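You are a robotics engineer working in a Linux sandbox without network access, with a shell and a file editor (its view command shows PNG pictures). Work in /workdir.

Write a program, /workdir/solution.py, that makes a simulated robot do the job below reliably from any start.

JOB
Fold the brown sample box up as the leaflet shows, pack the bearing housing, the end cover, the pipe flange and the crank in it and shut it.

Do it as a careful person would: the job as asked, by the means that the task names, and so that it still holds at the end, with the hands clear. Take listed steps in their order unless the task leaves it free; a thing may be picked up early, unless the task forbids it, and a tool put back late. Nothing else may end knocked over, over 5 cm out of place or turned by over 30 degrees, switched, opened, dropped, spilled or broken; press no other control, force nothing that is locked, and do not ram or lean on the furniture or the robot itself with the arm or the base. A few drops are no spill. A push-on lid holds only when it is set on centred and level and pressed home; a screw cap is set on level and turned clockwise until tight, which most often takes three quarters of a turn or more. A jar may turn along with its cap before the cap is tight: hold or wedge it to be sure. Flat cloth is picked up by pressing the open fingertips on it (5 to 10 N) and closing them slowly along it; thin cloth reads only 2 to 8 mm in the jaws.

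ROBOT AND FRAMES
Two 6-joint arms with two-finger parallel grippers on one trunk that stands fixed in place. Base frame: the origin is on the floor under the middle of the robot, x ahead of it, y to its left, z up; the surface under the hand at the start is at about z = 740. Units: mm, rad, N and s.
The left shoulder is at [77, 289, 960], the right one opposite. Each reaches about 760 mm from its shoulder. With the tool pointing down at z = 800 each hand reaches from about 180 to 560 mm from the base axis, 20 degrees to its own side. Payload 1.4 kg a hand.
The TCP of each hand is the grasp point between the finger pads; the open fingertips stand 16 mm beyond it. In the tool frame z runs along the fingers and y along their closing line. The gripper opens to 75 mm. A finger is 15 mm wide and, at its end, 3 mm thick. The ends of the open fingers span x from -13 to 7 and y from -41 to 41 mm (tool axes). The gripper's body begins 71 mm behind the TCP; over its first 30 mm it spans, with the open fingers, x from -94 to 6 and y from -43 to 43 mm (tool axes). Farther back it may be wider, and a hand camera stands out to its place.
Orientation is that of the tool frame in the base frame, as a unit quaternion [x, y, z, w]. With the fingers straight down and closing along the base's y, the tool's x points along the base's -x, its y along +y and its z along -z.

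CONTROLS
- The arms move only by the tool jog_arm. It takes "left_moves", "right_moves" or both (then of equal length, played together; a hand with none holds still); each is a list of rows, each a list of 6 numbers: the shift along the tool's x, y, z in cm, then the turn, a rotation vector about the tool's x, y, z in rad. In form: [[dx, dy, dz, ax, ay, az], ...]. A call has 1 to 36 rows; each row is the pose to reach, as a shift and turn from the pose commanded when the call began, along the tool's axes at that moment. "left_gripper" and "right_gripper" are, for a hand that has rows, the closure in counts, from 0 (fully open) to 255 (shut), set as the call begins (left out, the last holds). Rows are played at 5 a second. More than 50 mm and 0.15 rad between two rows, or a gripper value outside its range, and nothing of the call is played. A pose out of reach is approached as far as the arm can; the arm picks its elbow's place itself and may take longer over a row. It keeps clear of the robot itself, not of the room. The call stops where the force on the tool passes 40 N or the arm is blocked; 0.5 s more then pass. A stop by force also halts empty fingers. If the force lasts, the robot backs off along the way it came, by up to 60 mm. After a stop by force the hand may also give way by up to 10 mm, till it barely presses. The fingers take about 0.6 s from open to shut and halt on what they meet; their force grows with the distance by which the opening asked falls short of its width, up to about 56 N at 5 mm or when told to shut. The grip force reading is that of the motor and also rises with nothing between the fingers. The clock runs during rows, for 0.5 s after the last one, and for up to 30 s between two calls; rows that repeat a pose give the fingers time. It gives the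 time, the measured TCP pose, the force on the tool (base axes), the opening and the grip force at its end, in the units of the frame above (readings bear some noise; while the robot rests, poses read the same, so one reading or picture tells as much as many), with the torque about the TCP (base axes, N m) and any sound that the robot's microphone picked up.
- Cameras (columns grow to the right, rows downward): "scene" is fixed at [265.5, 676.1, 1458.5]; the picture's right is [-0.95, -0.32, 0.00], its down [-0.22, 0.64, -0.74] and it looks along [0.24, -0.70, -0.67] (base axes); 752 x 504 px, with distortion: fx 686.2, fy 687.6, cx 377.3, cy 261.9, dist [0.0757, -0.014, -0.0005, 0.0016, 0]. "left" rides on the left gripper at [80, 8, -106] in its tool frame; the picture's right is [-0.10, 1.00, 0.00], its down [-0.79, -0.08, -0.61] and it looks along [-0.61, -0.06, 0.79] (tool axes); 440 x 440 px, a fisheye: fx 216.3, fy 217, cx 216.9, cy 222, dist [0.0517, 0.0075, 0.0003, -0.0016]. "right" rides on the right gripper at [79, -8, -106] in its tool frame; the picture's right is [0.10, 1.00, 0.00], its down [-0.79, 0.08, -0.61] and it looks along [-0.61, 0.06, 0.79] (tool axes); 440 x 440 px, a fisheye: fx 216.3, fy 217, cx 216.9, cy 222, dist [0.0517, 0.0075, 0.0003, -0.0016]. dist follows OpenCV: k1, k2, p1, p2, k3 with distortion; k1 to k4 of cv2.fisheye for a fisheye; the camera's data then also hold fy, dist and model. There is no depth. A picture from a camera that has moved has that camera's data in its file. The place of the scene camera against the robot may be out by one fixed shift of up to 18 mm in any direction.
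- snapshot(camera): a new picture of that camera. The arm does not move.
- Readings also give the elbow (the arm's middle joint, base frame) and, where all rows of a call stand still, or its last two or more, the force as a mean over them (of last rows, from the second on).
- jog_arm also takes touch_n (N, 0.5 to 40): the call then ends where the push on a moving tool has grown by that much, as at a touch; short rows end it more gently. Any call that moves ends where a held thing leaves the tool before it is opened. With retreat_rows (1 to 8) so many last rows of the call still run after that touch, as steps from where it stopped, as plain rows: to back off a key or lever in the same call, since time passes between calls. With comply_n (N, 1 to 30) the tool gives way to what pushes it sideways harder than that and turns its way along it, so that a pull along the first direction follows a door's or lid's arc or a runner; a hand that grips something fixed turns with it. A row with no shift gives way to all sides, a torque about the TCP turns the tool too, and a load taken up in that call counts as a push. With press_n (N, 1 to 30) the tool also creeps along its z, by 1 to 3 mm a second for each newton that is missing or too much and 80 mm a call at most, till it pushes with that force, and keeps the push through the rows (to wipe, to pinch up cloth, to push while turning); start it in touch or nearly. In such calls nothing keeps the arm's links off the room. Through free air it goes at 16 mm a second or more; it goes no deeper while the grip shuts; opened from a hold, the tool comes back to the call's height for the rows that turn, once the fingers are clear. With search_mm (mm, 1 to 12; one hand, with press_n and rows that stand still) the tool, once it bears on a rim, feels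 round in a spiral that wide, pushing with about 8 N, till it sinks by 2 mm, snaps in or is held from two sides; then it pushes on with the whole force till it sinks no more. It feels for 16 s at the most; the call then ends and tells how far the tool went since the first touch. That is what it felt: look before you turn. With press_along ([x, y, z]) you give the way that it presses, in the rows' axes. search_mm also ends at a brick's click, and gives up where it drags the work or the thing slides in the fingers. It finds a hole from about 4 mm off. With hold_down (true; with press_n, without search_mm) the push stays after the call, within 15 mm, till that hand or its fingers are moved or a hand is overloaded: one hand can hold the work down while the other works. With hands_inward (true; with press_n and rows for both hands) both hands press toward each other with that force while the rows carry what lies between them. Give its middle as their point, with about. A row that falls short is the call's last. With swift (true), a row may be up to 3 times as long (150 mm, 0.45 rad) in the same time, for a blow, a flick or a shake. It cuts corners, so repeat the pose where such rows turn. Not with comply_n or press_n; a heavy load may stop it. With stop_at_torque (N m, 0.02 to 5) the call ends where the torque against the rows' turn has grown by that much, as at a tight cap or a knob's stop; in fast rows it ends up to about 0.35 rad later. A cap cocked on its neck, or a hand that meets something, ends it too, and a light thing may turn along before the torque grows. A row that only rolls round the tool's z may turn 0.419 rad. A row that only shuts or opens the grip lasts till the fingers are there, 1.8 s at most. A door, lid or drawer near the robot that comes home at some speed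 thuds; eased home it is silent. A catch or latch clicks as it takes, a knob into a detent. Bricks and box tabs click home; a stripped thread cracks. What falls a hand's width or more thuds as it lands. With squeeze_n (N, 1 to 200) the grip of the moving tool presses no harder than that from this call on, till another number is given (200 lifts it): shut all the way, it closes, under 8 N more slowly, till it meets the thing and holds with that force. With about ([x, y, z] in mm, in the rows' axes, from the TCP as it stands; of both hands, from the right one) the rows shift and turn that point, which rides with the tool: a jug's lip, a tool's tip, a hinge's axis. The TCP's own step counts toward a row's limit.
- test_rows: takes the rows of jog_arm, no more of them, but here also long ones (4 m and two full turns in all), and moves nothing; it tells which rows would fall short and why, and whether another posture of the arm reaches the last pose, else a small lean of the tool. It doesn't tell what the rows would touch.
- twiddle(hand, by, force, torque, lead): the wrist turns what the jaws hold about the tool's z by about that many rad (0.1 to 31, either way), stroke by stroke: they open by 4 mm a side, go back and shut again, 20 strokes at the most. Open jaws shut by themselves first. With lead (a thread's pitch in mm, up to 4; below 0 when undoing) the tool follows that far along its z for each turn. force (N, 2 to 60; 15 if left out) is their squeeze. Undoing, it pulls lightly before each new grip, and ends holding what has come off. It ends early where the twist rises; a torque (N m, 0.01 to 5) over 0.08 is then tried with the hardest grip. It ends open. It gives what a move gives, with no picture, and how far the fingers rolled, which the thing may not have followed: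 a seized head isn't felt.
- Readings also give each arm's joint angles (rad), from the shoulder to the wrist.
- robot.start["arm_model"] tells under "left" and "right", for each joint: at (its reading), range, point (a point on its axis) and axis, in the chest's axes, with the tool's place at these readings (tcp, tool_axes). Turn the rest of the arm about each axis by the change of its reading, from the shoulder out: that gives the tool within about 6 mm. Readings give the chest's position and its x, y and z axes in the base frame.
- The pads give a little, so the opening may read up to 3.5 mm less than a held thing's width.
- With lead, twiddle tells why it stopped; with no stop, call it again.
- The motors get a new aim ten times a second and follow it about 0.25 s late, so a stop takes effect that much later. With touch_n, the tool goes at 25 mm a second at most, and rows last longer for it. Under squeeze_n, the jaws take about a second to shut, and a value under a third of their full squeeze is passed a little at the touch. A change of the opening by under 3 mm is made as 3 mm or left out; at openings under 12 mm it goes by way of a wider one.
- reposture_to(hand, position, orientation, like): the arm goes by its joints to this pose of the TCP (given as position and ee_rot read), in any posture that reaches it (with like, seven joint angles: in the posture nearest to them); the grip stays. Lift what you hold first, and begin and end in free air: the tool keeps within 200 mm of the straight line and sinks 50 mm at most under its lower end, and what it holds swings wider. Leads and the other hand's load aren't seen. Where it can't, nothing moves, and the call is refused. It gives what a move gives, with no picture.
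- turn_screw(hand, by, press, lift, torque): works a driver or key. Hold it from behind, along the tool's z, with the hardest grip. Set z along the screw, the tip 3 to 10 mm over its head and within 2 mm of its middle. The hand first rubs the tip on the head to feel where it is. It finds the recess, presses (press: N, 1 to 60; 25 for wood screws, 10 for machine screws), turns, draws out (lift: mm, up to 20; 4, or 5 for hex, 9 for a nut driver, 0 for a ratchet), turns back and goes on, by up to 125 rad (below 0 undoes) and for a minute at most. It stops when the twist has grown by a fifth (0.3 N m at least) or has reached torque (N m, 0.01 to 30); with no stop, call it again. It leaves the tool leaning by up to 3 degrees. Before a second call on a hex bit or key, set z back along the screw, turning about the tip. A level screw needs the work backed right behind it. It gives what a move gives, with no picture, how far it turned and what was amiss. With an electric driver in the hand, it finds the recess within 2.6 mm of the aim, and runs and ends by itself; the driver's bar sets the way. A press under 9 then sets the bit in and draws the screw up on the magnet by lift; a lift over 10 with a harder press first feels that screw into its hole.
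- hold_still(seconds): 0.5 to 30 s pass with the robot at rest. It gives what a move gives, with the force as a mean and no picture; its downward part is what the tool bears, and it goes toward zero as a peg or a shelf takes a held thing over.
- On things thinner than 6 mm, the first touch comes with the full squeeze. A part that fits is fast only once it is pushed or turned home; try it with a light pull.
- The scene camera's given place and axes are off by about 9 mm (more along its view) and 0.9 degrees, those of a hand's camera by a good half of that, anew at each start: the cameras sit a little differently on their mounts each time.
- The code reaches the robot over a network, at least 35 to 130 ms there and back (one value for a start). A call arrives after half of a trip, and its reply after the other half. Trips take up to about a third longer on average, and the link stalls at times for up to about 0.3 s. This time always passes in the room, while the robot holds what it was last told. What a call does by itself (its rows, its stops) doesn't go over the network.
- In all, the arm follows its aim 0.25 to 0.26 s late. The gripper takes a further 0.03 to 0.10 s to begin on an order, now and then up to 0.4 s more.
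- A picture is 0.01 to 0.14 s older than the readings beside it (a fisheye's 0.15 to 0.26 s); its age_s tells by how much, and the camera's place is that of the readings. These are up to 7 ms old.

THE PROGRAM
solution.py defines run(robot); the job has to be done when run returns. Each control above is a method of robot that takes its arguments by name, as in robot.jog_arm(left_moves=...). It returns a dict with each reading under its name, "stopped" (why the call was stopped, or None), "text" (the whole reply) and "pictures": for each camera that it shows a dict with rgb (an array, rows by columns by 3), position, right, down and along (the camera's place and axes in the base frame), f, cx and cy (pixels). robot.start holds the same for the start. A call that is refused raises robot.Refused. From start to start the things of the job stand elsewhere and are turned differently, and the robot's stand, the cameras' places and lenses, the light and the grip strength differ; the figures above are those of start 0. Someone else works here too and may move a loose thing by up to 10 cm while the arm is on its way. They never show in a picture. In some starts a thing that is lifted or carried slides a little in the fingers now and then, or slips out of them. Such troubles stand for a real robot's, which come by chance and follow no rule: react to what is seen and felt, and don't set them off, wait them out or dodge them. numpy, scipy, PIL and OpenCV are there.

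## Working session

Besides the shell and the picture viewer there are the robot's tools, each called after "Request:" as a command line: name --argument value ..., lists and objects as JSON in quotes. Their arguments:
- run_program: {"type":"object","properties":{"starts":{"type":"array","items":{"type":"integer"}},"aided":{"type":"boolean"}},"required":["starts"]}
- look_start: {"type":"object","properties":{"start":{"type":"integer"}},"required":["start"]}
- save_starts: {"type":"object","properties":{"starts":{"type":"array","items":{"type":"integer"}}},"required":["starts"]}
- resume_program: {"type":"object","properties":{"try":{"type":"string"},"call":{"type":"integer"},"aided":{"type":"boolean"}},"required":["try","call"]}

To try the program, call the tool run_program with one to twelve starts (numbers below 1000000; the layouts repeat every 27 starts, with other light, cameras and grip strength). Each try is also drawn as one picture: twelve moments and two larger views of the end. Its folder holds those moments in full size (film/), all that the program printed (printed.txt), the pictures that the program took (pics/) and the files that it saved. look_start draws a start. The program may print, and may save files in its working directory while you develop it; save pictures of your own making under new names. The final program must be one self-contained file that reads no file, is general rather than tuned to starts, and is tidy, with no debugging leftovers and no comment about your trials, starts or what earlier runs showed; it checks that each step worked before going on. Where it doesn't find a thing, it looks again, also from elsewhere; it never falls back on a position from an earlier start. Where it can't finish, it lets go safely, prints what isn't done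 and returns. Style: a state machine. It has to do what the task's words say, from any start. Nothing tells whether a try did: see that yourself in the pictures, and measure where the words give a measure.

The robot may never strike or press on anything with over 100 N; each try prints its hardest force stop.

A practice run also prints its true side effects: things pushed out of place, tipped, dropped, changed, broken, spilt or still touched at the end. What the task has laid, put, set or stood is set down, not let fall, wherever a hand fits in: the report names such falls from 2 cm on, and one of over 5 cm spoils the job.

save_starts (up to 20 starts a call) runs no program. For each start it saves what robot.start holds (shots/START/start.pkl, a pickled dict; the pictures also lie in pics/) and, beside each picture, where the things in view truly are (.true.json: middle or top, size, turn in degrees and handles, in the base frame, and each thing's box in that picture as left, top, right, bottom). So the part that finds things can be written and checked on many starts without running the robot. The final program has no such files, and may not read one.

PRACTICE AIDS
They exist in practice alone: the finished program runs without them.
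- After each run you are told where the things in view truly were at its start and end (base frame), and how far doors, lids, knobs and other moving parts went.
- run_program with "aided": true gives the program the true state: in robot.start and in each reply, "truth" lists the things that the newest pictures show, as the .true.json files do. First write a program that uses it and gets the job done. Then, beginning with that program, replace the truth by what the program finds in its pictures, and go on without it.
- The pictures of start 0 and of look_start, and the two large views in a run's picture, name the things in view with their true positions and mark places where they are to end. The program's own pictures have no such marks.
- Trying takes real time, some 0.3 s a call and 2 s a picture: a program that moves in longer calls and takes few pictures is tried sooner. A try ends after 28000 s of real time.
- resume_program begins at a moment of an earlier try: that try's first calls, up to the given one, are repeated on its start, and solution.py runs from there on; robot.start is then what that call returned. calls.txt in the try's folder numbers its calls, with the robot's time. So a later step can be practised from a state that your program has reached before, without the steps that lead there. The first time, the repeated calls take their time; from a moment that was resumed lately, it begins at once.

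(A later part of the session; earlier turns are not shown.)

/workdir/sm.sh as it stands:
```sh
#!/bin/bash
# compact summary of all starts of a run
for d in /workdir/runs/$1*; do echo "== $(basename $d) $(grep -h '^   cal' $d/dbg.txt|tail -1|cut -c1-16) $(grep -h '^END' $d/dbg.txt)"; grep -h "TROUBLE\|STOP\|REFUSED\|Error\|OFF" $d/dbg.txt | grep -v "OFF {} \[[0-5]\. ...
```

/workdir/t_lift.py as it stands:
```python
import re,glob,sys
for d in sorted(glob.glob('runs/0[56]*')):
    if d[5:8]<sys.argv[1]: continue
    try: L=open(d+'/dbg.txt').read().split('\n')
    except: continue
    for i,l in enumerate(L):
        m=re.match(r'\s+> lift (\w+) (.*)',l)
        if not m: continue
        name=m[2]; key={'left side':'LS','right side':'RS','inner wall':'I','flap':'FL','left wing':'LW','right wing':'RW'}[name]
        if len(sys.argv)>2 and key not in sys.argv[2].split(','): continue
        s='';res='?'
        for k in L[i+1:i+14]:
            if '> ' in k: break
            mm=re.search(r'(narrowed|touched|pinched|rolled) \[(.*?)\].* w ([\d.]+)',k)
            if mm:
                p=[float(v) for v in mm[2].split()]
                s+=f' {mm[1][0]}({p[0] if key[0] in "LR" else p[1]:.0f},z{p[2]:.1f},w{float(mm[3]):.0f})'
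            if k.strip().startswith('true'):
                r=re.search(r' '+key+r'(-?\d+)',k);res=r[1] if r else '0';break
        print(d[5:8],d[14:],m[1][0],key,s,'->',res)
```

Request:
run_program --starts '[55,58,65,67,78,54,57,59,61,62,63,66]' --aided true

```text
start 55: the program ran to its end; ended at 1259 s after 753 calls; force stops 0; side effects: none; picture: runs/073_start55/film.png
truly, at the start (base frame, mm): brown sample box middle [361.0, -174.0, 741.0], turned -20.0 degrees; bearing housing middle [337.0, 145.0, 751.0], turned -132.0 degrees; brown sample box inside top [361.0, -172.0, 743.0], turned -20.0 degrees; end cover middle [230.0, 170.0, 751.0], turned 13.0 degrees; pipe flange middle [299.0, -516.0, 752.0], turned 79.0 degrees; crank middle [315.0, -405.0, 751.0], turned -72.0 degrees; brown sample box left back ear middle [284.0, -45.0, 741.0], turned to 0.0 degrees (shut 90.0, open 0.0); brown sample box left lid wing middle [324.0, 41.0, 741.0], turned to 0.0 degrees (shut 90.0, open 0.0); brown sample box left side middle [251.0, -135.0, 741.0], turned to 0.0 degrees (shut 90.0, open 0.0); brown sample box back wall middle [393.0, -83.0, 741.0], turned to -0.0 degrees (shut 90.0, open 0.0); brown sample box lid middle [423.0, 3.0, 741.0], turned to 0.0 degrees (shut 90.0, open 0.0); brown sample box inner wall middle [313.0, -307.0, 741.0], turned to 0.0 degrees (shut 90.0, open 0.0); brown sample box wall top middle [321.0, -286.0, 741.0], turned to 0.0 degrees (shut 90.0, open 0.0); brown sample box front wall middle [329.0, -264.0, 741.0], turned to -0.0 degrees (shut 90.0, open 0.0); brown sample box left front ear middle [219.0, -227.0, 741.0], turned to 0.0 degrees (shut 90.0, open 0.0); brown sample box lid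 flap middle [452.0, 85.0, 741.0], turned to 0.0 degrees (shut 90.0, open 0.0)
truly, at the end (base frame, mm): brown sample box inside top [419.0, -1.0, 743.0], turned 90.0 degrees; brown sample box right side middle [420.0, 96.0, 761.0], turned to 89.0 degrees (shut 90.0, open 0.0); brown sample box right lid wing middle [418.0, 92.0, 765.0], turned to 86.9 degrees (shut 90.0, open 0.0); brown sample box left lid wing middle [419.0, -94.0, 765.0], turned to 86.9 degrees (shut 90.0, open 0.0); brown sample box left side middle [421.0, -98.0, 761.0], turned to 89.0 degrees (shut 90.0, open 0.0); brown sample box back wall middle [344.0, -2.0, 761.0], turned to 90.6 degrees (shut 90.0, open 0.0); brown sample box lid middle [416.0, -1.0, 779.0], turned to 90.4 degrees (shut 90.0, open 0.0); brown sample box wall top middle [494.0, -1.0, 781.0], turned to 78.2 degrees (shut 90.0, open 0.0); brown sample box inner wall middle [490.0, -1.0, 763.0], turned to 100.5 degrees (shut 90.0, open 0.0); brown sample box front wall middle [497.0, -1.0, 761.0], turned to 89.4 degrees (shut 90.0, open 0.0)
truly, parts that move: brown sample box left back ear turns from 90 (shut) to 0 (open) degrees: 0 at the start, -78.6 to 145.3 on the way, 90 at the end; brown sample box left lid wing turns from 90 (shut) to 0 (open) degrees: 0 at the start, 0 to 97.6 on the way, 86.9 at the end; brown sample box left side turns from 90 (shut) to 0 (open) degrees: 0 at the start, 0 to 160.6 on the way, 89 at the end; brown sample box back wall turns from 90 (shut) to 0 (open) degrees: -0 at the start, -0.3 to 90.6 on the way, 90.6 at the end; brown sample box lid turns from 90 (shut) to 0 (open) degrees: 0 at the start, -0.3 to 90.4 on the way, 90.4 at the end; brown sample box inner wall turns from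 90 (shut) to 0 (open) degrees: 0 at the start, 0 to 110.4 on the way, 100.5 at the end; brown sample box wall top turns from 90 (shut) to 0 (open) degrees: 0 at the start, -1 to 98.2 on the way, 78.2 at the end; brown sample box front wall turns from 90 (shut) to 0 (open) degrees: -0 at the start, -0.7 to 91.4 on the way, 89.4 at the end

start 58: the program ran to its end; ended at 1314 s after 826 calls; force stops 1, the hardest at 40 N; side effects: none; picture: runs/073_start58/film.png
truly, at the start (base frame, mm): brown sample box middle [488.0, -46.0, 741.0], turned -24.0 degrees; bearing housing middle [601.0, 327.0, 751.0], turned 164.0 degrees; brown sample box inside top [489.0, -44.0, 743.0], turned -24.0 degrees; end cover middle [389.0, 234.0, 751.0], turned -32.0 degrees; pipe flange middle [494.0, -272.0, 752.0], turned 156.0 degrees; crank middle [348.0, -251.0, 751.0], turned 153.0 degrees; brown sample box inner wall middle [430.0, -174.0, 741.0], turned to 0.0 degrees (shut 90.0, open 0.0); brown sample box wall top middle [439.0, -154.0, 741.0], turned to 0.0 degrees (shut 90.0, open 0.0); brown sample box left front ear middle [342.0, -86.0, 741.0], turned to 0.0 degrees (shut 90.0, open 0.0); brown sample box left back ear middle [423.0, 89.0, 741.0], turned to 0.0 degrees (shut 90.0, open 0.0); brown sample box left lid wing middle [470.0, 171.0, 741.0], turned to 0.0 degrees (shut 90.0, open 0.0); brown sample box front wall middle [448.0, -133.0, 741.0], turned to -0.0 degrees (shut 90.0, open 0.0); brown sample box left side middle [383.0, 3.0, 741.0], turned to 0.0 degrees (shut 90.0, open 0.0); brown sample box right front ear middle [553.0, -182.0, 741.0], turned to 0.0 degrees (shut 90.0, open 0.0); brown sample box lid middle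 [566.0, 125.0, 741.0], turned to 0.0 degrees (shut 90.0, open 0.0); brown sample box back wall middle [528.0, 42.0, 741.0], turned to -0.0 degrees (shut 90.0, open 0.0)
truly, at the end (base frame, mm): brown sample box middle [395.0, -109.0, 741.0], turned 0.0 degrees; bearing housing middle [502.0, 374.0, 751.0], turned 161.0 degrees; brown sample box inside top [395.0, -107.0, 743.0], turned 0.0 degrees; end cover middle [397.0, 381.0, 751.0], turned -2.0 degrees; pipe flange middle [486.0, -393.0, 752.0], turned -174.0 degrees; crank middle [392.0, -391.0, 751.0], turned -133.0 degrees; brown sample box wall top middle [395.0, -210.0, 776.0], turned to 26.1 degrees (shut 90.0, open 0.0); brown sample box inner wall middle [395.0, -193.0, 787.0], turned to 77.3 degrees (shut 90.0, open 0.0); brown sample box left front ear middle [323.0, -183.0, 760.0], turned to 89.1 degrees (shut 90.0, open 0.0); brown sample box front wall middle [395.0, -198.0, 757.0], turned to 52.4 degrees (shut 90.0, open 0.0); brown sample box lid flap middle [395.0, 165.0, 742.0], turned to 0.0 degrees (shut 90.0, open 0.0); brown sample box left side middle [299.0, -109.0, 761.0], turned to 91.2 degrees (shut 90.0, open 0.0); brown sample box right front ear middle [467.0, -183.0, 760.0], turned to 88.3 degrees (shut 90.0, open 0.0); brown sample box left lid wing middle [288.0, 81.0, 742.0], turned to 0.0 degrees (shut 90.0, open 0.0); brown sample box lid middle [395.0, 78.0, 742.0], turned to -0.3 degrees (shut 90.0, open 0.0); brown sample box right side middle [491.0, -109.0, 761.0], turned to 92.3 degrees (shut 90.0, open 0.0)
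truly, parts that move: brown sample box inner wall turns from 90 (shut) to 0 (open) degrees: 0 at the start, 0 to 132.2 on the way, 77.3 at the end; brown sample box wall top turns from 90 (shut) to 0 (open) degrees: 0 at the start, -1.9 to 97.9 on the way, 26.1 at the end; brown sample box left front ear turns from 90 (shut) to 0 (open) degrees: 0 at the start, -78.2 to 157.9 on the way, 89.1 at the end; brown sample box left back ear turns from 90 (shut) to 0 (open) degrees: 0 at the start, -78.1 to 155.8 on the way, 89.3 at the end; brown sample box left lid wing turns from 90 (shut) to 0 (open) degrees: 0 at the start, 0 to 0 on the way, 0 at the end; brown sample box front wall turns from 90 (shut) to 0 (open) degrees: -0 at the start, -0.6 to 91.2 on the way, 52.4 at the end; brown sample box left side turns from 90 (shut) to 0 (open) degrees: 0 at the start, 0 to 160.4 on the way, 91.2 at the end; brown sample box right front ear turns from 90 (shut) to 0 (open) degrees: 0 at the start, -77.1 to 148.3 on the way, 88.3 at the end
front: stopped in row 5 (right hand): the force on the tool passed its limit at 40 N (the readings are from after the stop); the commanded pose is now the measured one
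Not done: rolling the front wall in, creasing the flap, creasing the wings, raising the back wall, packing the parts, shutting the lid

start 65: the program ran to its end; ended at 1261 s after 713 calls; force stops 0; side effects: none; picture: runs/073_start65/film.png
truly, at the start (base frame, mm): brown sample box middle [524.0, -36.0, 741.0], turned 128.0 degrees; bearing housing middle [364.0, 204.0, 751.0], turned -173.0 degrees; brown sample box inside top [523.0, -37.0, 743.0], turned 128.0 degrees; end cover middle [513.0, 250.0, 751.0], turned 153.0 degrees; pipe flange middle [360.0, -320.0, 752.0], turned 70.0 degrees; crank middle [618.0, -213.0, 751.0], turned 160.0 degrees; brown sample box lid flap middle [310.0, -207.0, 741.0], turned to 0.0 degrees (shut 90.0, open 0.0); brown sample box right back ear middle [378.0, -5.0, 741.0], turned to 0.0 degrees (shut 90.0, open 0.0); brown sample box lid middle [378.0, -153.0, 741.0], turned to 0.0 degrees (shut 90.0, open 0.0); brown sample box right lid wing middle [309.0, -71.0, 741.0], turned to 0.0 degrees (shut 90.0, open 0.0); brown sample box right side middle [452.0, 55.0, 741.0], turned to 0.0 degrees (shut 90.0, open 0.0); brown sample box left lid wing middle [442.0, -238.0, 741.0], turned to 0.0 degrees (shut 90.0, open 0.0); brown sample box back wall middle [449.0, -96.0, 741.0], turned to -0.0 degrees (shut 90.0, open 0.0); brown sample box right front ear middle [529.0, 115.0, 741.0], turned to 0.0 degrees (shut 90.0, open 0.0); brown sample box left back ear middle [522.0, -186.0, 741.0], turned to 0.0 degrees (shut 90.0, open 0.0); brown sample box front wall middle [600.0, 23.0, 741.0], turned to -0.0 degrees (shut 90.0, open 0.0)
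truly, at the end (base frame, mm): brown sample box inside top [417.0, 0.0, 743.0], turned 92.0 degrees; brown sample box left side middle [422.0, -96.0, 761.0], turned to 90.9 degrees (shut 90.0, open 0.0); brown sample box right side middle [415.0, 97.0, 761.0], turned to 90.2 degrees (shut 90.0, open 0.0); brown sample box right lid wing middle [413.0, 93.0, 762.0], turned to 87.2 degrees (shut 90.0, open 0.0); brown sample box back wall middle [342.0, -3.0, 761.0], turned to 90.6 degrees (shut 90.0, open 0.0); brown sample box lid middle [414.0, 0.0, 777.0], turned to 92.3 degrees (shut 90.0, open 0.0); brown sample box wall top middle [492.0, 3.0, 781.0], turned to 80.7 degrees (shut 90.0, open 0.0); brown sample box inner wall middle [488.0, 3.0, 762.0], turned to 98.1 degrees (shut 90.0, open 0.0); brown sample box front wall middle [495.0, 3.0, 761.0], turned to 89.3 degrees (shut 90.0, open 0.0)
truly, parts that move: brown sample box lid flap turns from 90 (shut) to 0 (open) degrees: 0 at the start, 0 to 172 on the way, 102.2 at the end; brown sample box right back ear turns from 90 (shut) to 0 (open) degrees: 0 at the start, -78.6 to 143.9 on the way, 90 at the end; brown sample box lid turns from 90 (shut) to 0 (open) degrees: 0 at the start, -0.8 to 92.3 on the way, 92.3 at the end; brown sample box right lid wing turns from 90 (shut) to 0 (open) degrees: 0 at the start, 0 to 105.5 on the way, 87.2 at the end; brown sample box right side turns from 90 (shut) to 0 (open) degrees: 0 at the start, 0 to 160.6 on the way, 90.2 at the end; brown sample box left lid wing turns from 90 (shut) to 0 (open) degrees: 0 at the start, 0 to 102.9 on the way, 87.3 at the end; brown sample box back wall turns from 90 (shut) to 0 (open) degrees: -0 at the start, -0.5 to 90.6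 on the way, 90.6 at the end; brown sample box right front ear turns from 90 (shut) to 0 (open) degrees: 0 at the start, -78.6 to 164.2 on the way, 89.5 at the end

start 67: the program ran to its end; ended at 1334 s after 795 calls; force stops 0; side effects: none; picture: runs/073_start67/film.png
truly, at the start (base frame, mm): brown sample box middle [493.0, 14.0, 741.0], turned 89.0 degrees; bearing housing middle [345.0, 174.0, 751.0], turned 175.0 degrees; brown sample box inside top [491.0, 14.0, 743.0], turned 89.0 degrees; end cover middle [538.0, 283.0, 751.0], turned -173.0 degrees; pipe flange middle [482.0, -321.0, 752.0], turned -158.0 degrees; crank middle [614.0, -226.0, 751.0], turned 138.0 degrees; brown sample box left lid wing middle [301.0, -89.0, 741.0], turned to 0.0 degrees (shut 90.0, open 0.0); brown sample box left back ear middle [395.0, -100.0, 741.0], turned to 0.0 degrees (shut 90.0, open 0.0); brown sample box lid middle [305.0, 17.0, 741.0], turned to -0.0 degrees (shut 90.0, open 0.0); brown sample box back wall middle [396.0, 16.0, 741.0], turned to -0.0 degrees (shut 90.0, open 0.0); brown sample box lid flap middle [219.0, 19.0, 741.0], turned to -0.0 degrees (shut 90.0, open 0.0); brown sample box left side middle [490.0, -102.0, 741.0], turned to 0.0 degrees (shut 90.0, open 0.0); brown sample box right lid wing middle [305.0, 124.0, 741.0], turned to 0.0 degrees (shut 90.0, open 0.0); brown sample box right back ear middle [399.0, 131.0, 741.0], turned to 0.0 degrees (shut 90.0, open 0.0); brown sample box left front ear middle [588.0, -104.0, 741.0], turned to 0.0 degrees (shut 90.0, open 0.0); brown sample box right side middle [495.0, 130.0, 741.0], turned to 0.0 degrees (shut 90.0, open 0.0)
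truly, at the end (base frame, mm): brown sample box inside top [414.0, -7.0, 743.0], turned 87.0 degrees; brown sample box left lid wing middle [409.0, -100.0, 765.0], turned to 86.9 degrees (shut 90.0, open 0.0); brown sample box left side middle [411.0, -104.0, 761.0], turned to 88.9 degrees (shut 90.0, open 0.0); brown sample box right lid wing middle [418.0, 86.0, 765.0], turned to 86.9 degrees (shut 90.0, open 0.0); brown sample box right side middle [420.0, 90.0, 761.0], turned to 88.9 degrees (shut 90.0, open 0.0); brown sample box back wall middle [339.0, -3.0, 761.0], turned to 90.6 degrees (shut 90.0, open 0.0); brown sample box lid middle [411.0, -7.0, 780.0], turned to 90.0 degrees (shut 90.0, open 0.0); brown sample box wall top middle [489.0, -11.0, 781.0], turned to 77.5 degrees (shut 90.0, open 0.0); brown sample box inner wall middle [485.0, -11.0, 763.0], turned to 101.2 degrees (shut 90.0, open 0.0); brown sample box front wall middle [492.0, -11.0, 761.0], turned to 89.4 degrees (shut 90.0, open 0.0)
truly, parts that move: brown sample box left lid wing turns from 90 (shut) to 0 (open) degrees: 0 at the start, 0 to 102.1 on the way, 86.9 at the end; brown sample box left back ear turns from 90 (shut) to 0 (open) degrees: 0 at the start, -78.7 to 150.8 on the way, 90 at the end; brown sample box lid turns from 90 (shut) to 0 (open) degrees: -0 at the start, -1.2 to 90 on the way, 90 at the end; brown sample box back wall turns from 90 (shut) to 0 (open) degrees: -0 at the start, -0.2 to 90.6 on the way, 90.6 at the end; brown sample box lid flap turns from 90 (shut) to 0 (open) degrees: -0 at the start, -0 to 172 on the way, 101.7 at the end; brown sample box left side turns from 90 (shut) to 0 (open) degrees: 0 at the start, 0 to 160.6 on the way, 88.9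 at the end; brown sample box right lid wing turns from 90 (shut) to 0 (open) degrees: 0 at the start, 0 to 100.6 on the way, 86.9 at the end; brown sample box right back ear turns from 90 (shut) to 0 (open) degrees: 0 at the start, -77.3 to 141.1 on the way, 90 at the end
clear: the crank isn't in the fingers

start 78: the program ran to its end; ended at 1279 s after 721 calls; force stops 0; side effects: none; picture: runs/073_start78/film.png
truly, at the start (base frame, mm): brown sample box middle [413.0, 43.0, 741.0], turned -75.0 degrees; bearing housing middle [394.0, 227.0, 751.0], turned 140.0 degrees; brown sample box inside top [414.0, 43.0, 743.0], turned -75.0 degrees; end cover middle [267.0, 293.0, 751.0], turned -158.0 degrees; pipe flange middle [278.0, -162.0, 752.0], turned -170.0 degrees; crank middle [594.0, -78.0, 751.0], turned 15.0 degrees; brown sample box inner wall middle [276.0, 5.0, 741.0], turned to 0.0 degrees (shut 90.0, open 0.0); brown sample box wall top middle [298.0, 11.0, 741.0], turned to 0.0 degrees (shut 90.0, open 0.0); brown sample box right front ear middle [350.0, -95.0, 741.0], turned to 0.0 degrees (shut 90.0, open 0.0); brown sample box front wall middle [320.0, 17.0, 741.0], turned to -0.0 degrees (shut 90.0, open 0.0); brown sample box right side middle [444.0, -69.0, 741.0], turned to 0.0 degrees (shut 90.0, open 0.0); brown sample box left front ear middle [288.0, 129.0, 741.0], turned to 0.0 degrees (shut 90.0, open 0.0); brown sample box left side middle [382.0, 155.0, 741.0], turned to 0.0 degrees (shut 90.0, open 0.0); brown sample box left back ear middle [474.0, 180.0, 741.0], turned to 0.0 degrees (shut 90.0, open 0.0); brown sample box right back ear middle [536.0, -43.0, 741.0], turned to 0.0 degrees (shut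 90.0, open 0.0); brown sample box back wall middle [506.0, 69.0, 741.0], turned to -0.0 degrees (shut 90.0, open 0.0)
truly, at the end (base frame, mm): brown sample box inside top [406.0, 11.0, 743.0], turned 90.0 degrees; brown sample box right side middle [408.0, 108.0, 761.0], turned to 89.1 degrees (shut 90.0, open 0.0); brown sample box right lid wing middle [405.0, 104.0, 764.0], turned to 87.0 degrees (shut 90.0, open 0.0); brown sample box left side middle [407.0, -86.0, 761.0], turned to 89.1 degrees (shut 90.0, open 0.0); brown sample box left lid wing middle [404.0, -82.0, 764.0], turned to 87.0 degrees (shut 90.0, open 0.0); brown sample box back wall middle [331.0, 12.0, 761.0], turned to 90.6 degrees (shut 90.0, open 0.0); brown sample box lid middle [403.0, 11.0, 778.0], turned to 91.1 degrees (shut 90.0, open 0.0); brown sample box wall top middle [481.0, 11.0, 781.0], turned to 77.0 degrees (shut 90.0, open 0.0); brown sample box inner wall middle [477.0, 11.0, 763.0], turned to 101.6 degrees (shut 90.0, open 0.0); brown sample box front wall middle [484.0, 11.0, 761.0], turned to 89.4 degrees (shut 90.0, open 0.0)
truly, parts that move: brown sample box inner wall turns from 90 (shut) to 0 (open) degrees: 0 at the start, 0 to 111.4 on the way, 101.6 at the end; brown sample box wall top turns from 90 (shut) to 0 (open) degrees: 0 at the start, -1.3 to 98.3 on the way, 77 at the end; brown sample box right front ear turns from 90 (shut) to 0 (open) degrees: 0 at the start, -77.7 to 153.1 on the way, 89.5 at the end; brown sample box front wall turns from 90 (shut) to 0 (open) degrees: -0 at the start, -0.7 to 91.3 on the way, 89.4 at the end; brown sample box right side turns from 90 (shut) to 0 (open) degrees: 0 at the start, 0 to 160.3 on the way,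 89.1 at the end; brown sample box left front ear turns from 90 (shut) to 0 (open) degrees: 0 at the start, -77.4 to 155.4 on the way, 89.5 at the end; brown sample box left side turns from 90 (shut) to 0 (open) degrees: 0 at the start, 0 to 160.2 on the way, 89.1 at the end; brown sample box left back ear turns from 90 (shut) to 0 (open) degrees: 0 at the start, -77.4 to 156.1 on the way, 90 at the end

start 54: the program ran to its end; ended at 1318 s after 765 calls; force stops 0; side effects: none; picture: runs/073_start54/film.png
truly, at the start (base frame, mm): brown sample box middle [490.0, -25.0, 741.0], turned -12.0 degrees; bearing housing middle [252.0, 84.0, 751.0], turned -4.0 degrees; brown sample box inside top [491.0, -23.0, 743.0], turned -12.0 degrees; end cover middle [369.0, 235.0, 751.0], turned -147.0 degrees; pipe flange middle [335.0, -271.0, 752.0], turned 144.0 degrees; crank middle [207.0, -166.0, 751.0], turned 96.0 degrees; brown sample box left front ear middle [357.0, -97.0, 741.0], turned to 0.0 degrees (shut 90.0, open 0.0); brown sample box inner wall middle [462.0, -164.0, 741.0], turned to 0.0 degrees (shut 90.0, open 0.0); brown sample box wall top middle [466.0, -142.0, 741.0], turned to 0.0 degrees (shut 90.0, open 0.0); brown sample box front wall middle [471.0, -119.0, 741.0], turned to -0.0 degrees (shut 90.0, open 0.0); brown sample box left side middle [377.0, -2.0, 741.0], turned to 0.0 degrees (shut 90.0, open 0.0); brown sample box left back ear middle [396.0, 92.0, 741.0], turned to 0.0 degrees (shut 90.0, open 0.0); brown sample box left lid wing middle [424.0, 182.0, 741.0], turned to 0.0 degrees (shut 90.0, open 0.0); brown sample box right front ear middle [584.0, -144.0, 741.0], turned to 0.0 degrees (shut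 90.0, open 0.0); brown sample box back wall middle [510.0, 69.0, 741.0], turned to -0.0 degrees (shut 90.0, open 0.0); brown sample box lid middle [528.0, 158.0, 741.0], turned to 0.0 degrees (shut 90.0, open 0.0)
truly, at the end (base frame, mm): brown sample box inside top [408.0, 0.0, 743.0], turned 90.0 degrees; brown sample box left side middle [409.0, -97.0, 761.0], turned to 89.3 degrees (shut 90.0, open 0.0); brown sample box right side middle [410.0, 97.0, 761.0], turned to 89.5 degrees (shut 90.0, open 0.0); brown sample box left lid wing middle [406.0, -93.0, 762.0], turned to 87.1 degrees (shut 90.0, open 0.0); brown sample box right lid wing middle [407.0, 93.0, 762.0], turned to 87.1 degrees (shut 90.0, open 0.0); brown sample box back wall middle [333.0, 0.0, 761.0], turned to 90.6 degrees (shut 90.0, open 0.0); brown sample box lid middle [405.0, 0.0, 777.0], turned to 92.3 degrees (shut 90.0, open 0.0); brown sample box wall top middle [483.0, 0.0, 781.0], turned to 77.5 degrees (shut 90.0, open 0.0); brown sample box inner wall middle [479.0, 0.0, 763.0], turned to 101.2 degrees (shut 90.0, open 0.0); brown sample box front wall middle [486.0, 0.0, 761.0], turned to 89.4 degrees (shut 90.0, open 0.0)
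truly, parts that move: brown sample box left front ear turns from 90 (shut) to 0 (open) degrees: 0 at the start, -78.7 to 151.6 on the way, 89.5 at the end; brown sample box inner wall turns from 90 (shut) to 0 (open) degrees: 0 at the start, 0 to 109.8 on the way, 101.2 at the end; brown sample box wall top turns from 90 (shut) to 0 (open) degrees: 0 at the start, -1.1 to 98.1 on the way, 77.5 at the end; brown sample box front wall turns from 90 (shut) to 0 (open) degrees: -0 at the start, -0.7 to 90.9 on the way, 89.4 at the end; brown sample box left side turns from 90 (shut) to 0 (open) degrees: 0 at the start, 0 to 160.6 on the way, 89.3 at the end; brown sample box left back ear turns from 90 (shut) to 0 (open) degrees: 0 at the start, -78.7 to 153 on the way, 90 at the end; brown sample box left lid wing turns from 90 (shut) to 0 (open) degrees: 0 at the start, 0 to 98.7 on the way, 87.1 at the end; brown sample box right front ear turns from 90 (shut) to 0 (open) degrees: 0 at the start, -78.9 to 149 on the way, 89.5 at the end
clear: the end cover isn't in the fingers

start 57: the program ran to its end; ended at 1173 s after 693 calls; force stops 0; side effects: none; picture: runs/073_start57/film.png
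truly, at the start (base frame, mm): brown sample box middle [411.0, -25.0, 741.0], turned -83.0 degrees; bearing housing middle [277.0, 190.0, 751.0], turned -87.0 degrees; brown sample box inside top [413.0, -25.0, 743.0], turned -83.0 degrees; end cover middle [433.0, 278.0, 751.0], turned 3.0 degrees; pipe flange middle [459.0, -294.0, 752.0], turned -11.0 degrees; crank middle [296.0, -242.0, 751.0], turned 163.0 degrees; brown sample box left front ear middle [299.0, 77.0, 741.0], turned to 0.0 degrees (shut 90.0, open 0.0); brown sample box left side middle [396.0, 90.0, 741.0], turned to 0.0 degrees (shut 90.0, open 0.0); brown sample box front wall middle [316.0, -38.0, 741.0], turned to -0.0 degrees (shut 90.0, open 0.0); brown sample box right front ear middle [330.0, -153.0, 741.0], turned to 0.0 degrees (shut 90.0, open 0.0); brown sample box wall top middle [293.0, -40.0, 741.0], turned to 0.0 degrees (shut 90.0, open 0.0); brown sample box inner wall middle [271.0, -43.0, 741.0], turned to 0.0 degrees (shut 90.0, open 0.0); brown sample box left back ear middle [491.0, 102.0, 741.0], turned to 0.0 degrees (shut 90.0, open 0.0); brown sample box right side middle [426.0, -140.0, 741.0], turned to 0.0 degrees (shut 90.0, open 0.0); brown sample box back wall middle [507.0, -12.0, 741.0], turned to -0.0 degrees (shut 90.0, open 0.0); brown sample box left lid wing middle [585.0, 105.0, 741.0], turned to 0.0 degrees (shut 90.0, open 0.0)
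truly, at the end (base frame, mm): brown sample box inside top [410.0, -8.0, 743.0], turned 88.0 degrees; brown sample box left side middle [409.0, -105.0, 761.0], turned to 89.2 degrees (shut 90.0, open 0.0); brown sample box right side middle [415.0, 89.0, 761.0], turned to 89.2 degrees (shut 90.0, open 0.0); brown sample box left lid wing middle [406.0, -101.0, 763.0], turned to 87.0 degrees (shut 90.0, open 0.0); brown sample box right lid wing middle [412.0, 85.0, 763.0], turned to 87.0 degrees (shut 90.0, open 0.0); brown sample box back wall middle [336.0, -5.0, 761.0], turned to 90.6 degrees (shut 90.0, open 0.0); brown sample box lid middle [407.0, -8.0, 778.0], turned to 91.5 degrees (shut 90.0, open 0.0); brown sample box wall top middle [485.0, -10.0, 781.0], turned to 79.5 degrees (shut 90.0, open 0.0); brown sample box inner wall middle [482.0, -10.0, 763.0], turned to 99.3 degrees (shut 90.0, open 0.0); brown sample box front wall middle [489.0, -10.0, 761.0], turned to 89.3 degrees (shut 90.0, open 0.0)
truly, parts that move: brown sample box left front ear turns from 90 (shut) to 0 (open) degrees: 0 at the start, -77.3 to 145.9 on the way, 89.5 at the end; brown sample box left side turns from 90 (shut) to 0 (open) degrees: 0 at the start, 0 to 160.2 on the way, 89.2 at the end; brown sample box front wall turns from 90 (shut) to 0 (open) degrees: -0 at the start, -0.7 to 91 on the way, 89.3 at the end; brown sample box right front ear turns from 90 (shut) to 0 (open) degrees: 0 at the start, -78.7 to 153 on the way, 89.5 at the end; brown sample box wall top turns from 90 (shut) to 0 (open) degrees: 0 at the start, -0.9 to 97.9 on the way, 79.5 at the end; brown sample box inner wall turns from 90 (shut) to 0 (open) degrees: 0 at the start, 0 to 109.6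 on the way, 99.3 at the end; brown sample box left back ear turns from 90 (shut) to 0 (open) degrees: 0 at the start, -77.2 to 155.8 on the way, 90 at the end; brown sample box right side turns from 90 (shut) to 0 (open) degrees: 0 at the start, 0 to 160.6 on the way, 89.2 at the end

start 59: the program ran to its end; ended at 1140 s after 678 calls; force stops 0; side effects: none; picture: runs/073_start59/film.png
truly, at the start (base frame, mm): brown sample box middle [319.0, -66.0, 741.0], turned -91.0 degrees; bearing housing middle [402.0, 181.0, 751.0], turned -33.0 degrees; brown sample box inside top [321.0, -66.0, 743.0], turned -91.0 degrees; end cover middle [466.0, 354.0, 751.0], turned -11.0 degrees; pipe flange middle [337.0, -258.0, 752.0], turned -80.0 degrees; crank middle [380.0, -385.0, 751.0], turned 5.0 degrees; brown sample box right side middle [318.0, -182.0, 741.0], turned to 0.0 degrees (shut 90.0, open 0.0); brown sample box right back ear middle [413.0, -183.0, 741.0], turned to 0.0 degrees (shut 90.0, open 0.0); brown sample box right front ear middle [220.0, -181.0, 741.0], turned to 0.0 degrees (shut 90.0, open 0.0); brown sample box back wall middle [415.0, -67.0, 741.0], turned to -0.0 degrees (shut 90.0, open 0.0); brown sample box right lid wing middle [508.0, -175.0, 741.0], turned to 0.0 degrees (shut 90.0, open 0.0); brown sample box front wall middle [223.0, -65.0, 741.0], turned to -0.0 degrees (shut 90.0, open 0.0); brown sample box wall top middle [200.0, -65.0, 741.0], turned to 0.0 degrees (shut 90.0, open 0.0); brown sample box inner wall middle [177.0, -64.0, 741.0], turned to 0.0 degrees (shut 90.0, open 0.0); brown sample box lid middle [506.0, -68.0, 741.0], turned to 0.0 degrees (shut 90.0, open 0.0); brown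 sample box left side middle [320.0, 50.0, 741.0], turned to 0.0 degrees (shut 90.0, open 0.0)
truly, at the end (base frame, mm): brown sample box inside top [421.0, 2.0, 743.0], turned 92.0 degrees; brown sample box right side middle [420.0, 98.0, 761.0], turned to 91.4 degrees (shut 90.0, open 0.0); brown sample box right lid wing middle [417.0, 94.0, 762.0], turned to 87.4 degrees (shut 90.0, open 0.0); brown sample box left side middle [425.0, -94.0, 761.0], turned to 91.7 degrees (shut 90.0, open 0.0); brown sample box back wall middle [346.0, 0.0, 761.0], turned to 90.6 degrees (shut 90.0, open 0.0); brown sample box lid middle [418.0, 2.0, 777.0], turned to 92.3 degrees (shut 90.0, open 0.0); brown sample box wall top middle [496.0, 4.0, 781.0], turned to 80.8 degrees (shut 90.0, open 0.0); brown sample box inner wall middle [492.0, 4.0, 762.0], turned to 98.0 degrees (shut 90.0, open 0.0); brown sample box front wall middle [499.0, 4.0, 761.0], turned to 89.3 degrees (shut 90.0, open 0.0)
truly, parts that move: brown sample box right side turns from 90 (shut) to 0 (open) degrees: 0 at the start, 0 to 160.7 on the way, 91.4 at the end; brown sample box right back ear turns from 90 (shut) to 0 (open) degrees: 0 at the start, -78.9 to 162.3 on the way, 93.3 at the end; brown sample box right front ear turns from 90 (shut) to 0 (open) degrees: 0 at the start, -78.9 to 154.2 on the way, 89.5 at the end; brown sample box back wall turns from 90 (shut) to 0 (open) degrees: -0 at the start, -0.4 to 90.7 on the way, 90.6 at the end; brown sample box right lid wing turns from 90 (shut) to 0 (open) degrees: 0 at the start, 0 to 102.3 on the way, 87.4 at the end; brown sample box front wall turns from 90 (shut) to 0 (open) degrees: -0 at the start, -0.7 to 91.3 on the way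, 89.3 at the end; brown sample box wall top turns from 90 (shut) to 0 (open) degrees: 0 at the start, -0.8 to 98.4 on the way, 80.8 at the end; brown sample box inner wall turns from 90 (shut) to 0 (open) degrees: 0 at the start, 0 to 109.5 on the way, 98 at the end

start 61: the program ran to its end; ended at 1420 s after 881 calls; force stops 0; side effects: none; picture: runs/073_start61/film.png
truly, at the start (base frame, mm): brown sample box middle [342.0, -35.0, 741.0], turned -104.0 degrees; bearing housing middle [593.0, 227.0, 751.0], turned 125.0 degrees; brown sample box inside top [344.0, -35.0, 743.0], turned -104.0 degrees; end cover middle [269.0, 206.0, 751.0], turned 107.0 degrees; pipe flange middle [220.0, -342.0, 752.0], turned 50.0 degrees; crank middle [363.0, -294.0, 751.0], turned 55.0 degrees; brown sample box right side middle [314.0, -147.0, 741.0], turned to 0.0 degrees (shut 90.0, open 0.0); brown sample box right back ear middle [407.0, -170.0, 741.0], turned to 0.0 degrees (shut 90.0, open 0.0); brown sample box left front ear middle [275.0, 101.0, 741.0], turned to 0.0 degrees (shut 90.0, open 0.0); brown sample box right front ear middle [220.0, -124.0, 741.0], turned to 0.0 degrees (shut 90.0, open 0.0); brown sample box front wall middle [249.0, -11.0, 741.0], turned to -0.0 degrees (shut 90.0, open 0.0); brown sample box left side middle [370.0, 78.0, 741.0], turned to 0.0 degrees (shut 90.0, open 0.0); brown sample box wall top middle [226.0, -6.0, 741.0], turned to 0.0 degrees (shut 90.0, open 0.0); brown sample box inner wall middle [205.0, 0.0, 741.0], turned to 0.0 degrees (shut 90.0, open 0.0); brown sample box right lid wing middle [501.0, -184.0, 741.0], turned to 0.0 degrees (shut 90.0, open 0.0); brown sample box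 back wall middle [436.0, -58.0, 741.0], turned to -0.0 degrees (shut 90.0, open 0.0)
truly, at the end (base frame, mm): brown sample box middle [367.0, -103.0, 741.0], turned -1.0 degrees; bearing housing middle [476.0, 384.0, 751.0], turned 98.0 degrees; brown sample box inside top [367.0, -101.0, 743.0], turned -1.0 degrees; end cover middle [387.0, 377.0, 751.0], turned -178.0 degrees; pipe flange middle [476.0, -388.0, 752.0], turned 91.0 degrees; crank middle [379.0, -390.0, 751.0], turned 129.0 degrees; brown sample box wall top middle [365.0, -204.0, 776.0], turned to 28.0 degrees (shut 90.0, open 0.0); brown sample box inner wall middle [365.0, -186.0, 785.0], turned to 82.7 degrees (shut 90.0, open 0.0); brown sample box left front ear middle [294.0, -175.0, 760.0], turned to 88.3 degrees (shut 90.0, open 0.0); brown sample box front wall middle [365.0, -191.0, 757.0], turned to 52.5 degrees (shut 90.0, open 0.0); brown sample box lid flap middle [374.0, 171.0, 742.0], turned to 0.0 degrees (shut 90.0, open 0.0); brown sample box right front ear middle [437.0, -179.0, 760.0], turned to 88.3 degrees (shut 90.0, open 0.0); brown sample box left side middle [272.0, -100.0, 761.0], turned to 92.2 degrees (shut 90.0, open 0.0); brown sample box left lid wing middle [266.0, 90.0, 742.0], turned to 0.2 degrees (shut 90.0, open 0.0); brown sample box lid middle [372.0, 84.0, 742.0], turned to -0.2 degrees (shut 90.0, open 0.0); brown sample box right side middle [463.0, -105.0, 761.0], turned to 92.3 degrees (shut 90.0, open 0.0)
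truly, parts that move: brown sample box right side turns from 90 (shut) to 0 (open) degrees: 0 at the start, 0 to 160.9 on the way, 92.3 at the end; brown sample box right back ear turns from 90 (shut) to 0 (open) degrees: 0 at the start, -78.9 to 152.7 on the way, 87.6 at the end; brown sample box left front ear turns from 90 (shut) to 0 (open) degrees: 0 at the start, -76.4 to 142.3 on the way, 88.3 at the end; brown sample box right front ear turns from 90 (shut) to 0 (open) degrees: 0 at the start, -78.9 to 150.3 on the way, 88.3 at the end; brown sample box front wall turns from 90 (shut) to 0 (open) degrees: -0 at the start, -0.8 to 91 on the way, 52.5 at the end; brown sample box left side turns from 90 (shut) to 0 (open) degrees: 0 at the start, 0 to 159.9 on the way, 92.2 at the end; brown sample box wall top turns from 90 (shut) to 0 (open) degrees: 0 at the start, -1.1 to 57.5 on the way, 28 at the end; brown sample box inner wall turns from 90 (shut) to 0 (open) degrees: 0 at the start, 0 to 141.9 on the way, 82.7 at the end
survey: the views of the blank disagree
Not done: rolling the front wall in, creasing the flap, creasing the wings, raising the back wall, packing the parts, shutting the lid

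start 62: the program ran to its end; ended at 1434 s after 840 calls; force stops 0; side effects: none; picture: runs/073_start62/film.png
truly, at the start (base frame, mm): brown sample box middle [366.0, -108.0, 741.0], turned -91.0 degrees; bearing housing middle [260.0, 151.0, 751.0], turned -144.0 degrees; brown sample box inside top [367.0, -108.0, 743.0], turned -91.0 degrees; end cover middle [489.0, 113.0, 751.0], turned 166.0 degrees; pipe flange middle [400.0, -328.0, 752.0], turned 39.0 degrees; crank middle [310.0, -371.0, 751.0], turned 99.0 degrees; brown sample box left front ear middle [271.0, 10.0, 741.0], turned to 0.0 degrees (shut 90.0, open 0.0); brown sample box left side middle [368.0, 8.0, 741.0], turned to 0.0 degrees (shut 90.0, open 0.0); brown sample box right side middle [363.0, -224.0, 741.0], turned to 0.0 degrees (shut 90.0, open 0.0); brown sample box front wall middle [269.0, -106.0, 741.0], turned to -0.0 degrees (shut 90.0, open 0.0); brown sample box wall top middle [246.0, -105.0, 741.0], turned to 0.0 degrees (shut 90.0, open 0.0); brown sample box inner wall middle [224.0, -105.0, 741.0], turned to 0.0 degrees (shut 90.0, open 0.0); brown sample box right back ear middle [459.0, -226.0, 741.0], turned to 0.0 degrees (shut 90.0, open 0.0); brown sample box right front ear middle [266.0, -222.0, 741.0], turned to 0.0 degrees (shut 90.0, open 0.0); brown sample box left back ear middle [464.0, 6.0, 741.0], turned to 0.0 degrees (shut 90.0, open 0.0); brown sample box right lid wing middle [553.0, -218.0, 741.0], turned to 0.0 degrees (shut 90.0, open 0.0)
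truly, at the end (base frame, mm): brown sample box middle [417.0, -4.0, 741.0], turned 93.0 degrees; bearing housing middle [386.0, 39.0, 754.0], turned -83.0 degrees; brown sample box inside top [416.0, -4.0, 743.0], turned 93.0 degrees; end cover middle [439.0, 40.0, 754.0], turned -172.0 degrees; pipe flange middle [443.0, -44.0, 755.0], turned 86.0 degrees; crank middle [386.0, -47.0, 754.0], turned 86.0 degrees; brown sample box left lid wing middle [268.0, -111.0, 825.0], turned to 58.4 degrees (shut 90.0, open 0.0); brown sample box right lid wing middle [259.0, 88.0, 825.0], turned to 58.4 degrees (shut 90.0, open 0.0); brown sample box left back ear middle [347.0, -81.0, 760.0], turned to 88.3 degrees (shut 90.0, open 0.0); brown sample box left side middle [422.0, -100.0, 761.0], turned to 91.5 degrees (shut 90.0, open 0.0); brown sample box right side middle [413.0, 92.0, 761.0], turned to 90.1 degrees (shut 90.0, open 0.0); brown sample box right back ear middle [341.0, 67.0, 761.0], turned to 90.1 degrees (shut 90.0, open 0.0); brown sample box lid flap middle [216.0, -14.0, 870.0], turned to 102.2 degrees (shut 90.0, open 0.0); brown sample box lid middle [257.0, -12.0, 814.0], turned to 1.1 degrees (shut 90.0, open 0.0); brown sample box back wall middle [326.0, -8.0, 754.0], turned to 40.1 degrees (shut 90.0, open 0.0); brown sample box wall top middle [491.0, 0.0, 781.0], turned to 80.6 degrees (shut 90.0, open 0.0)
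truly, parts that move: brown sample box left front ear turns from 90 (shut) to 0 (open) degrees: 0 at the start, -78.4 to 150.9 on the way, 89.5 at the end; brown sample box left side turns from 90 (shut) to 0 (open) degrees: 0 at the start, 0 to 160.5 on the way, 91.5 at the end; brown sample box right side turns from 90 (shut) to 0 (open) degrees: 0 at the start, 0 to 160.5 on the way, 90.1 at the end; brown sample box front wall turns from 90 (shut) to 0 (open) degrees: -0 at the start, -0.7 to 91.2 on the way, 89.3 at the end; brown sample box wall top turns from 90 (shut) to 0 (open) degrees: 0 at the start, -1.3 to 97.8 on the way, 80.6 at the end; brown sample box inner wall turns from 90 (shut) to 0 (open) degrees: 0 at the start, 0 to 109.5 on the way, 98.2 at the end; brown sample box right back ear turns from 90 (shut) to 0 (open) degrees: 0 at the start, -78.3 to 156.4 on the way, 90.1 at the end; brown sample box right front ear turns from 90 (shut) to 0 (open) degrees: 0 at the start, -78.3 to 148.5 on the way, 89.5 at the end
clear: the end cover isn't in the fingers
Not done: shutting the lid

start 63: the program ran to its end; ended at 1304 s after 759 calls; force stops 0; side effects: none; picture: runs/073_start63/film.png
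truly, at the start (base frame, mm): brown sample box middle [519.0, -143.0, 741.0], turned 63.0 degrees; bearing housing middle [528.0, 96.0, 751.0], turned -105.0 degrees; brown sample box inside top [518.0, -142.0, 743.0], turned 63.0 degrees; end cover middle [243.0, 183.0, 751.0], turned -83.0 degrees; pipe flange middle [277.0, -331.0, 752.0], turned 126.0 degrees; crank middle [427.0, -418.0, 751.0], turned -31.0 degrees; brown sample box lid flap middle [276.0, -18.0, 741.0], turned to 0.0 degrees (shut 90.0, open 0.0); brown sample box lid middle [353.0, -57.0, 741.0], turned to 0.0 degrees (shut 90.0, open 0.0); brown sample box right lid wing middle [399.0, 39.0, 741.0], turned to 0.0 degrees (shut 90.0, open 0.0); brown sample box left back ear middle [381.0, -202.0, 741.0], turned to 0.0 degrees (shut 90.0, open 0.0); brown sample box left lid wing middle [302.0, -151.0, 741.0], turned to 0.0 degrees (shut 90.0, open 0.0); brown sample box left side middle [466.0, -246.0, 741.0], turned to 0.0 degrees (shut 90.0, open 0.0); brown sample box back wall middle [434.0, -99.0, 741.0], turned to -0.0 degrees (shut 90.0, open 0.0); brown sample box right back ear middle [487.0, 4.0, 741.0], turned to 0.0 degrees (shut 90.0, open 0.0); brown sample box left front ear middle [553.0, -291.0, 741.0], turned to 0.0 degrees (shut 90.0, open 0.0); brown sample box right side middle [573.0, -40.0, 741.0], turned to 0.0 degrees (shut 90.0, open 0.0)
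truly, at the end (base frame, mm): brown sample box inside top [428.0, 12.0, 743.0], turned 93.0 degrees; brown sample box right side middle [425.0, 108.0, 761.0], turned to 89.6 degrees (shut 90.0, open 0.0); brown sample box right lid wing middle [422.0, 104.0, 762.0], turned to 87.1 degrees (shut 90.0, open 0.0); brown sample box left side middle [434.0, -85.0, 761.0], turned to 90.1 degrees (shut 90.0, open 0.0); brown sample box back wall middle [353.0, 8.0, 761.0], turned to 90.5 degrees (shut 90.0, open 0.0); brown sample box lid middle [425.0, 12.0, 777.0], turned to 92.4 degrees (shut 90.0, open 0.0); brown sample box wall top middle [503.0, 15.0, 781.0], turned to 80.9 degrees (shut 90.0, open 0.0); brown sample box inner wall middle [499.0, 15.0, 762.0], turned to 97.9 degrees (shut 90.0, open 0.0); brown sample box front wall middle [506.0, 15.0, 761.0], turned to 89.3 degrees (shut 90.0, open 0.0)
truly, parts that move: brown sample box lid flap turns from 90 (shut) to 0 (open) degrees: 0 at the start, 0 to 172 on the way, 103.3 at the end; brown sample box lid turns from 90 (shut) to 0 (open) degrees: 0 at the start, -0.8 to 92.4 on the way, 92.4 at the end; brown sample box right lid wing turns from 90 (shut) to 0 (open) degrees: 0 at the start, 0 to 103.6 on the way, 87.1 at the end; brown sample box left back ear turns from 90 (shut) to 0 (open) degrees: 0 at the start, -78.2 to 145.2 on the way, 89.9 at the end; brown sample box left lid wing turns from 90 (shut) to 0 (open) degrees: 0 at the start, 0 to 97.7 on the way, 87.2 at the end; brown sample box left side turns from 90 (shut) to 0 (open) degrees: 0 at the start, 0 to 160.4 on the way, 90.1 at the end; brown sample box back wall turns from 90 (shut) to 0 (open) degrees: -0 at the start, -0.4 to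 90.6 on the way, 90.5 at the end; brown sample box right back ear turns from 90 (shut) to 0 (open) degrees: 0 at the start, -77.4 to 139.8 on the way, 89.9 at the end
pack: stopped in row 7 (right hand): the held thing left the tool; the commanded pose is now the measured one

start 66: the program ran to its end; ended at 1278 s after 713 calls; force stops 0; side effects: none; picture: runs/073_start66/film.png
truly, at the start (base frame, mm): brown sample box middle [539.0, 55.0, 741.0], turned 56.0 degrees; bearing housing middle [465.0, 368.0, 751.0], turned 136.0 degrees; brown sample box inside top [537.0, 56.0, 743.0], turned 56.0 degrees; end cover middle [345.0, 333.0, 751.0], turned -97.0 degrees; pipe flange middle [482.0, -257.0, 752.0], turned 127.0 degrees; crank middle [324.0, -83.0, 751.0], turned -154.0 degrees; brown sample box left lid wing middle [322.0, 73.0, 741.0], turned to 0.0 degrees (shut 90.0, open 0.0); brown sample box left back ear middle [395.0, 13.0, 741.0], turned to 0.0 degrees (shut 90.0, open 0.0); brown sample box left side middle [473.0, -41.0, 741.0], turned to 0.0 degrees (shut 90.0, open 0.0); brown sample box lid middle [384.0, 160.0, 741.0], turned to 0.0 degrees (shut 90.0, open 0.0); brown sample box back wall middle [459.0, 109.0, 741.0], turned to -0.0 degrees (shut 90.0, open 0.0); brown sample box lid flap middle [312.0, 209.0, 741.0], turned to 0.0 degrees (shut 90.0, open 0.0); brown sample box left front ear middle [554.0, -96.0, 741.0], turned to 0.0 degrees (shut 90.0, open 0.0); brown sample box right lid wing middle [442.0, 250.0, 741.0], turned to 0.0 degrees (shut 90.0, open 0.0); brown sample box front wall middle [618.0, 1.0, 741.0], turned to -0.0 degrees (shut 90.0, open 0.0)
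truly, at the end (base frame, mm): brown sample box inside top [396.0, 4.0, 743.0], turned 90.0 degrees; brown sample box right side middle [398.0, 101.0, 761.0], turned to 90.4 degrees (shut 90.0, open 0.0); brown sample box right lid wing middle [395.0, 97.0, 762.0], turned to 87.2 degrees (shut 90.0, open 0.0); brown sample box left side middle [398.0, -92.0, 761.0], turned to 90.9 degrees (shut 90.0, open 0.0); brown sample box back wall middle [322.0, 4.0, 761.0], turned to 90.6 degrees (shut 90.0, open 0.0); brown sample box lid middle [393.0, 4.0, 777.0], turned to 92.3 degrees (shut 90.0, open 0.0); brown sample box wall top middle [472.0, 4.0, 781.0], turned to 82.1 degrees (shut 90.0, open 0.0); brown sample box inner wall middle [468.0, 4.0, 762.0], turned to 96.7 degrees (shut 90.0, open 0.0); brown sample box front wall middle [475.0, 4.0, 761.0], turned to 89.3 degrees (shut 90.0, open 0.0)
truly, parts that move: brown sample box left lid wing turns from 90 (shut) to 0 (open) degrees: 0 at the start, 0 to 101.3 on the way, 87.3 at the end; brown sample box left back ear turns from 90 (shut) to 0 (open) degrees: 0 at the start, -78.9 to 152.4 on the way, 89.9 at the end; brown sample box left side turns from 90 (shut) to 0 (open) degrees: 0 at the start, 0 to 160.8 on the way, 90.9 at the end; brown sample box lid turns from 90 (shut) to 0 (open) degrees: 0 at the start, -0.5 to 92.3 on the way, 92.3 at the end; brown sample box back wall turns from 90 (shut) to 0 (open) degrees: -0 at the start, -0.4 to 90.6 on the way, 90.6 at the end; brown sample box lid flap turns from 90 (shut) to 0 (open) degrees: 0 at the start, 0 to 172 on the way, 102.1 at the end; brown sample box left front ear turns from 90 (shut) to 0 (open) degrees: 0 at the start, -78.9 to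 172 on the way, 89.5 at the end; brown sample box right lid wing turns from 90 (shut) to 0 (open) degrees: 0 at the start, 0 to 98.6 on the way, 87.2 at the end
back: stopped in row 16 (right hand): the arm was blocked; the commanded pose is now the measured one
pack: stopped in row 5 (right hand): the held thing left the tool; the commanded pose is now the measured one
pack: the pipe flange isn't in the fingers
```

```bash
cd /workdir; ./sm.sh 073 90 3 | grep -v "OFF\|true" | cut -c1-120; python3 t_lift.py 073 | tail -12; for s in 58 61; do echo == $s; grep "true (\|> \|^[0-9]* t=" runs/073_start$s/dbg.txt | sed -n '/front #1/,$p' | sed -E 's/.*true.* RB[-0-9]+//; s/^([0-9]+) t=[0-9]+ front #[0-9]+/@\1/; s/ +/ /g; s/ right.*//' | tr '\n' ' ' | cut -c1-700; echo; done
```

```text
== 073_start54    cal 17 1.6108 END None [1, 6, 7, 7, 7, 7, 4, 9, 2, 6, 4] calls 765 clock 1317.6 real 1423
      1   TROUBLE clear the end cover isn't in the fingers
== 073_start55    cal 17 1.9998 END None [1, 3, 8, 6, 7, 8, 3, 9, 2, 6, 4] calls 753 clock 1259.0 real 1305
== 073_start57    cal 17 3.1031 END None [1, 5, 2, 6, 7, 7, 5, 9, 2, 6, 3] calls 693 clock 1173.1 real 1276
== 073_start58    cal 17 2.6378 END front [1, 5, 6, 6, 7, 23, 0, 0, 0, 0, 0] calls 826 clock 1314.4 real 1382
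      1    STOP 458 stopped in row 5 (right hand): the force on the tool passed its limit at 40 N 
== 073_start59    cal 16 2.3401 END None [1, 3, 2, 6, 7, 6, 4, 9, 2, 6, 6] calls 678 clock 1140.3 real 1289
== 073_start61    cal 15 2.2702 END front [2, 5, 2, 6, 8, 23, 0, 0, 0, 0, 0] calls 881 clock 1419.8 real 1446
      1   TROUBLE survey the views of the blank disagree
      1    STOP 501 stopped in row 2 (right hand): the held thing left the tool; the commanded pos
== 073_start62    cal 17 2.7082 END shut [1, 5, 3, 7, 7, 6, 5, 10, 2, 6, 11] calls 840 clock 1433.6 real 1497
      1   TROUBLE clear the end cover isn't in the fingers
== 073_start63    cal 16 2.2413 END None [1, 4, 3, 7, 8, 6, 4, 9, 2, 7, 6] calls 759 clock 1303.9 real 1314
== 073_start65    cal 17 2.3592 END None [1, 5, 3, 6, 8, 6, 4, 9, 2, 6, 5] calls 713 clock 1261.0 real 1314
== 073_start66    cal 15 2.3219 END None [1, 4, 4, 5, 7, 6, 3, 10, 3, 8, 4] calls 713 clock 1278.4 real 1274
== 073_start67    cal 12 1.5941 END None [1, 6, 2, 5, 9, 7, 5, 9, 2, 6, 7] calls 795 clock 1333.8 real 1370
      1   TROUBLE clear the crank isn't in the fingers
== 073_start78    cal 16 2.8251 END None [1, 5, 2, 5, 7, 9, 4, 9, 2, 6, 3] calls 721 clock 1278.8 real 1314
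== 58
@350  > lift @362  I13  > lift @378  I23  > seat_ears  > sweep @400  F48 I24  > curl @418  F52 T48 I26  > roll_in @440  F52 T54 I62  > roll_in @464  F52 T27 I74  > roll_in @493  F52 T23 I77  > roll_in @515  F52 T26 I77  > roll_in @537  F52 T26 I77  > roll_in @559  F52 T26 I77  > roll_in @581  F52 T26 I77  > roll_in @610  F52 T26 I77  > roll_in @632  F52 T26 I77  > roll_in @654  F52 T26 I77  > roll_in @676  F52 T26 I77  > roll_in @705  F52 T26 I77  > roll_in @727  F52 T26 I77  > roll_in @749  F52 T26 I77 @759  F52 T26 I77  > roll_in @781  F52 T26 I77  > roll_in @803  F52 T26 I77  > roll_in 

== 61
@379  > lift @388  I13  > lift @401  I23  > seat_ears  > sweep @423  F47 I25  > curl @441  F51 T11 I64  > roll_in @464  F52 T15 I76  > roll_in @486  F52 T12 I76  > roll_in @515  F52 T15 I78  > roll_in @544  F52 T15 I79  > roll_in @566  F52 T17 I79  > roll_in @588  F52 T17 I81  > roll_in @610  F52 T17 I82  > roll_in @632  F52 T17 I82  > roll_in @654  F52 T16 I83  > roll_in @683  F52 T12 I83  > roll_in @712  F52 T16 I83  > roll_in @741  F52 T16 I83  > roll_in @763  F52 T16 I83  > roll_in @785  F52 T28 I83  > roll_in @814  F52 T28 I83  > roll_in @836  F52 T28 I83  > roll_in @858  F52 T28 I83  > roll_in 
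```

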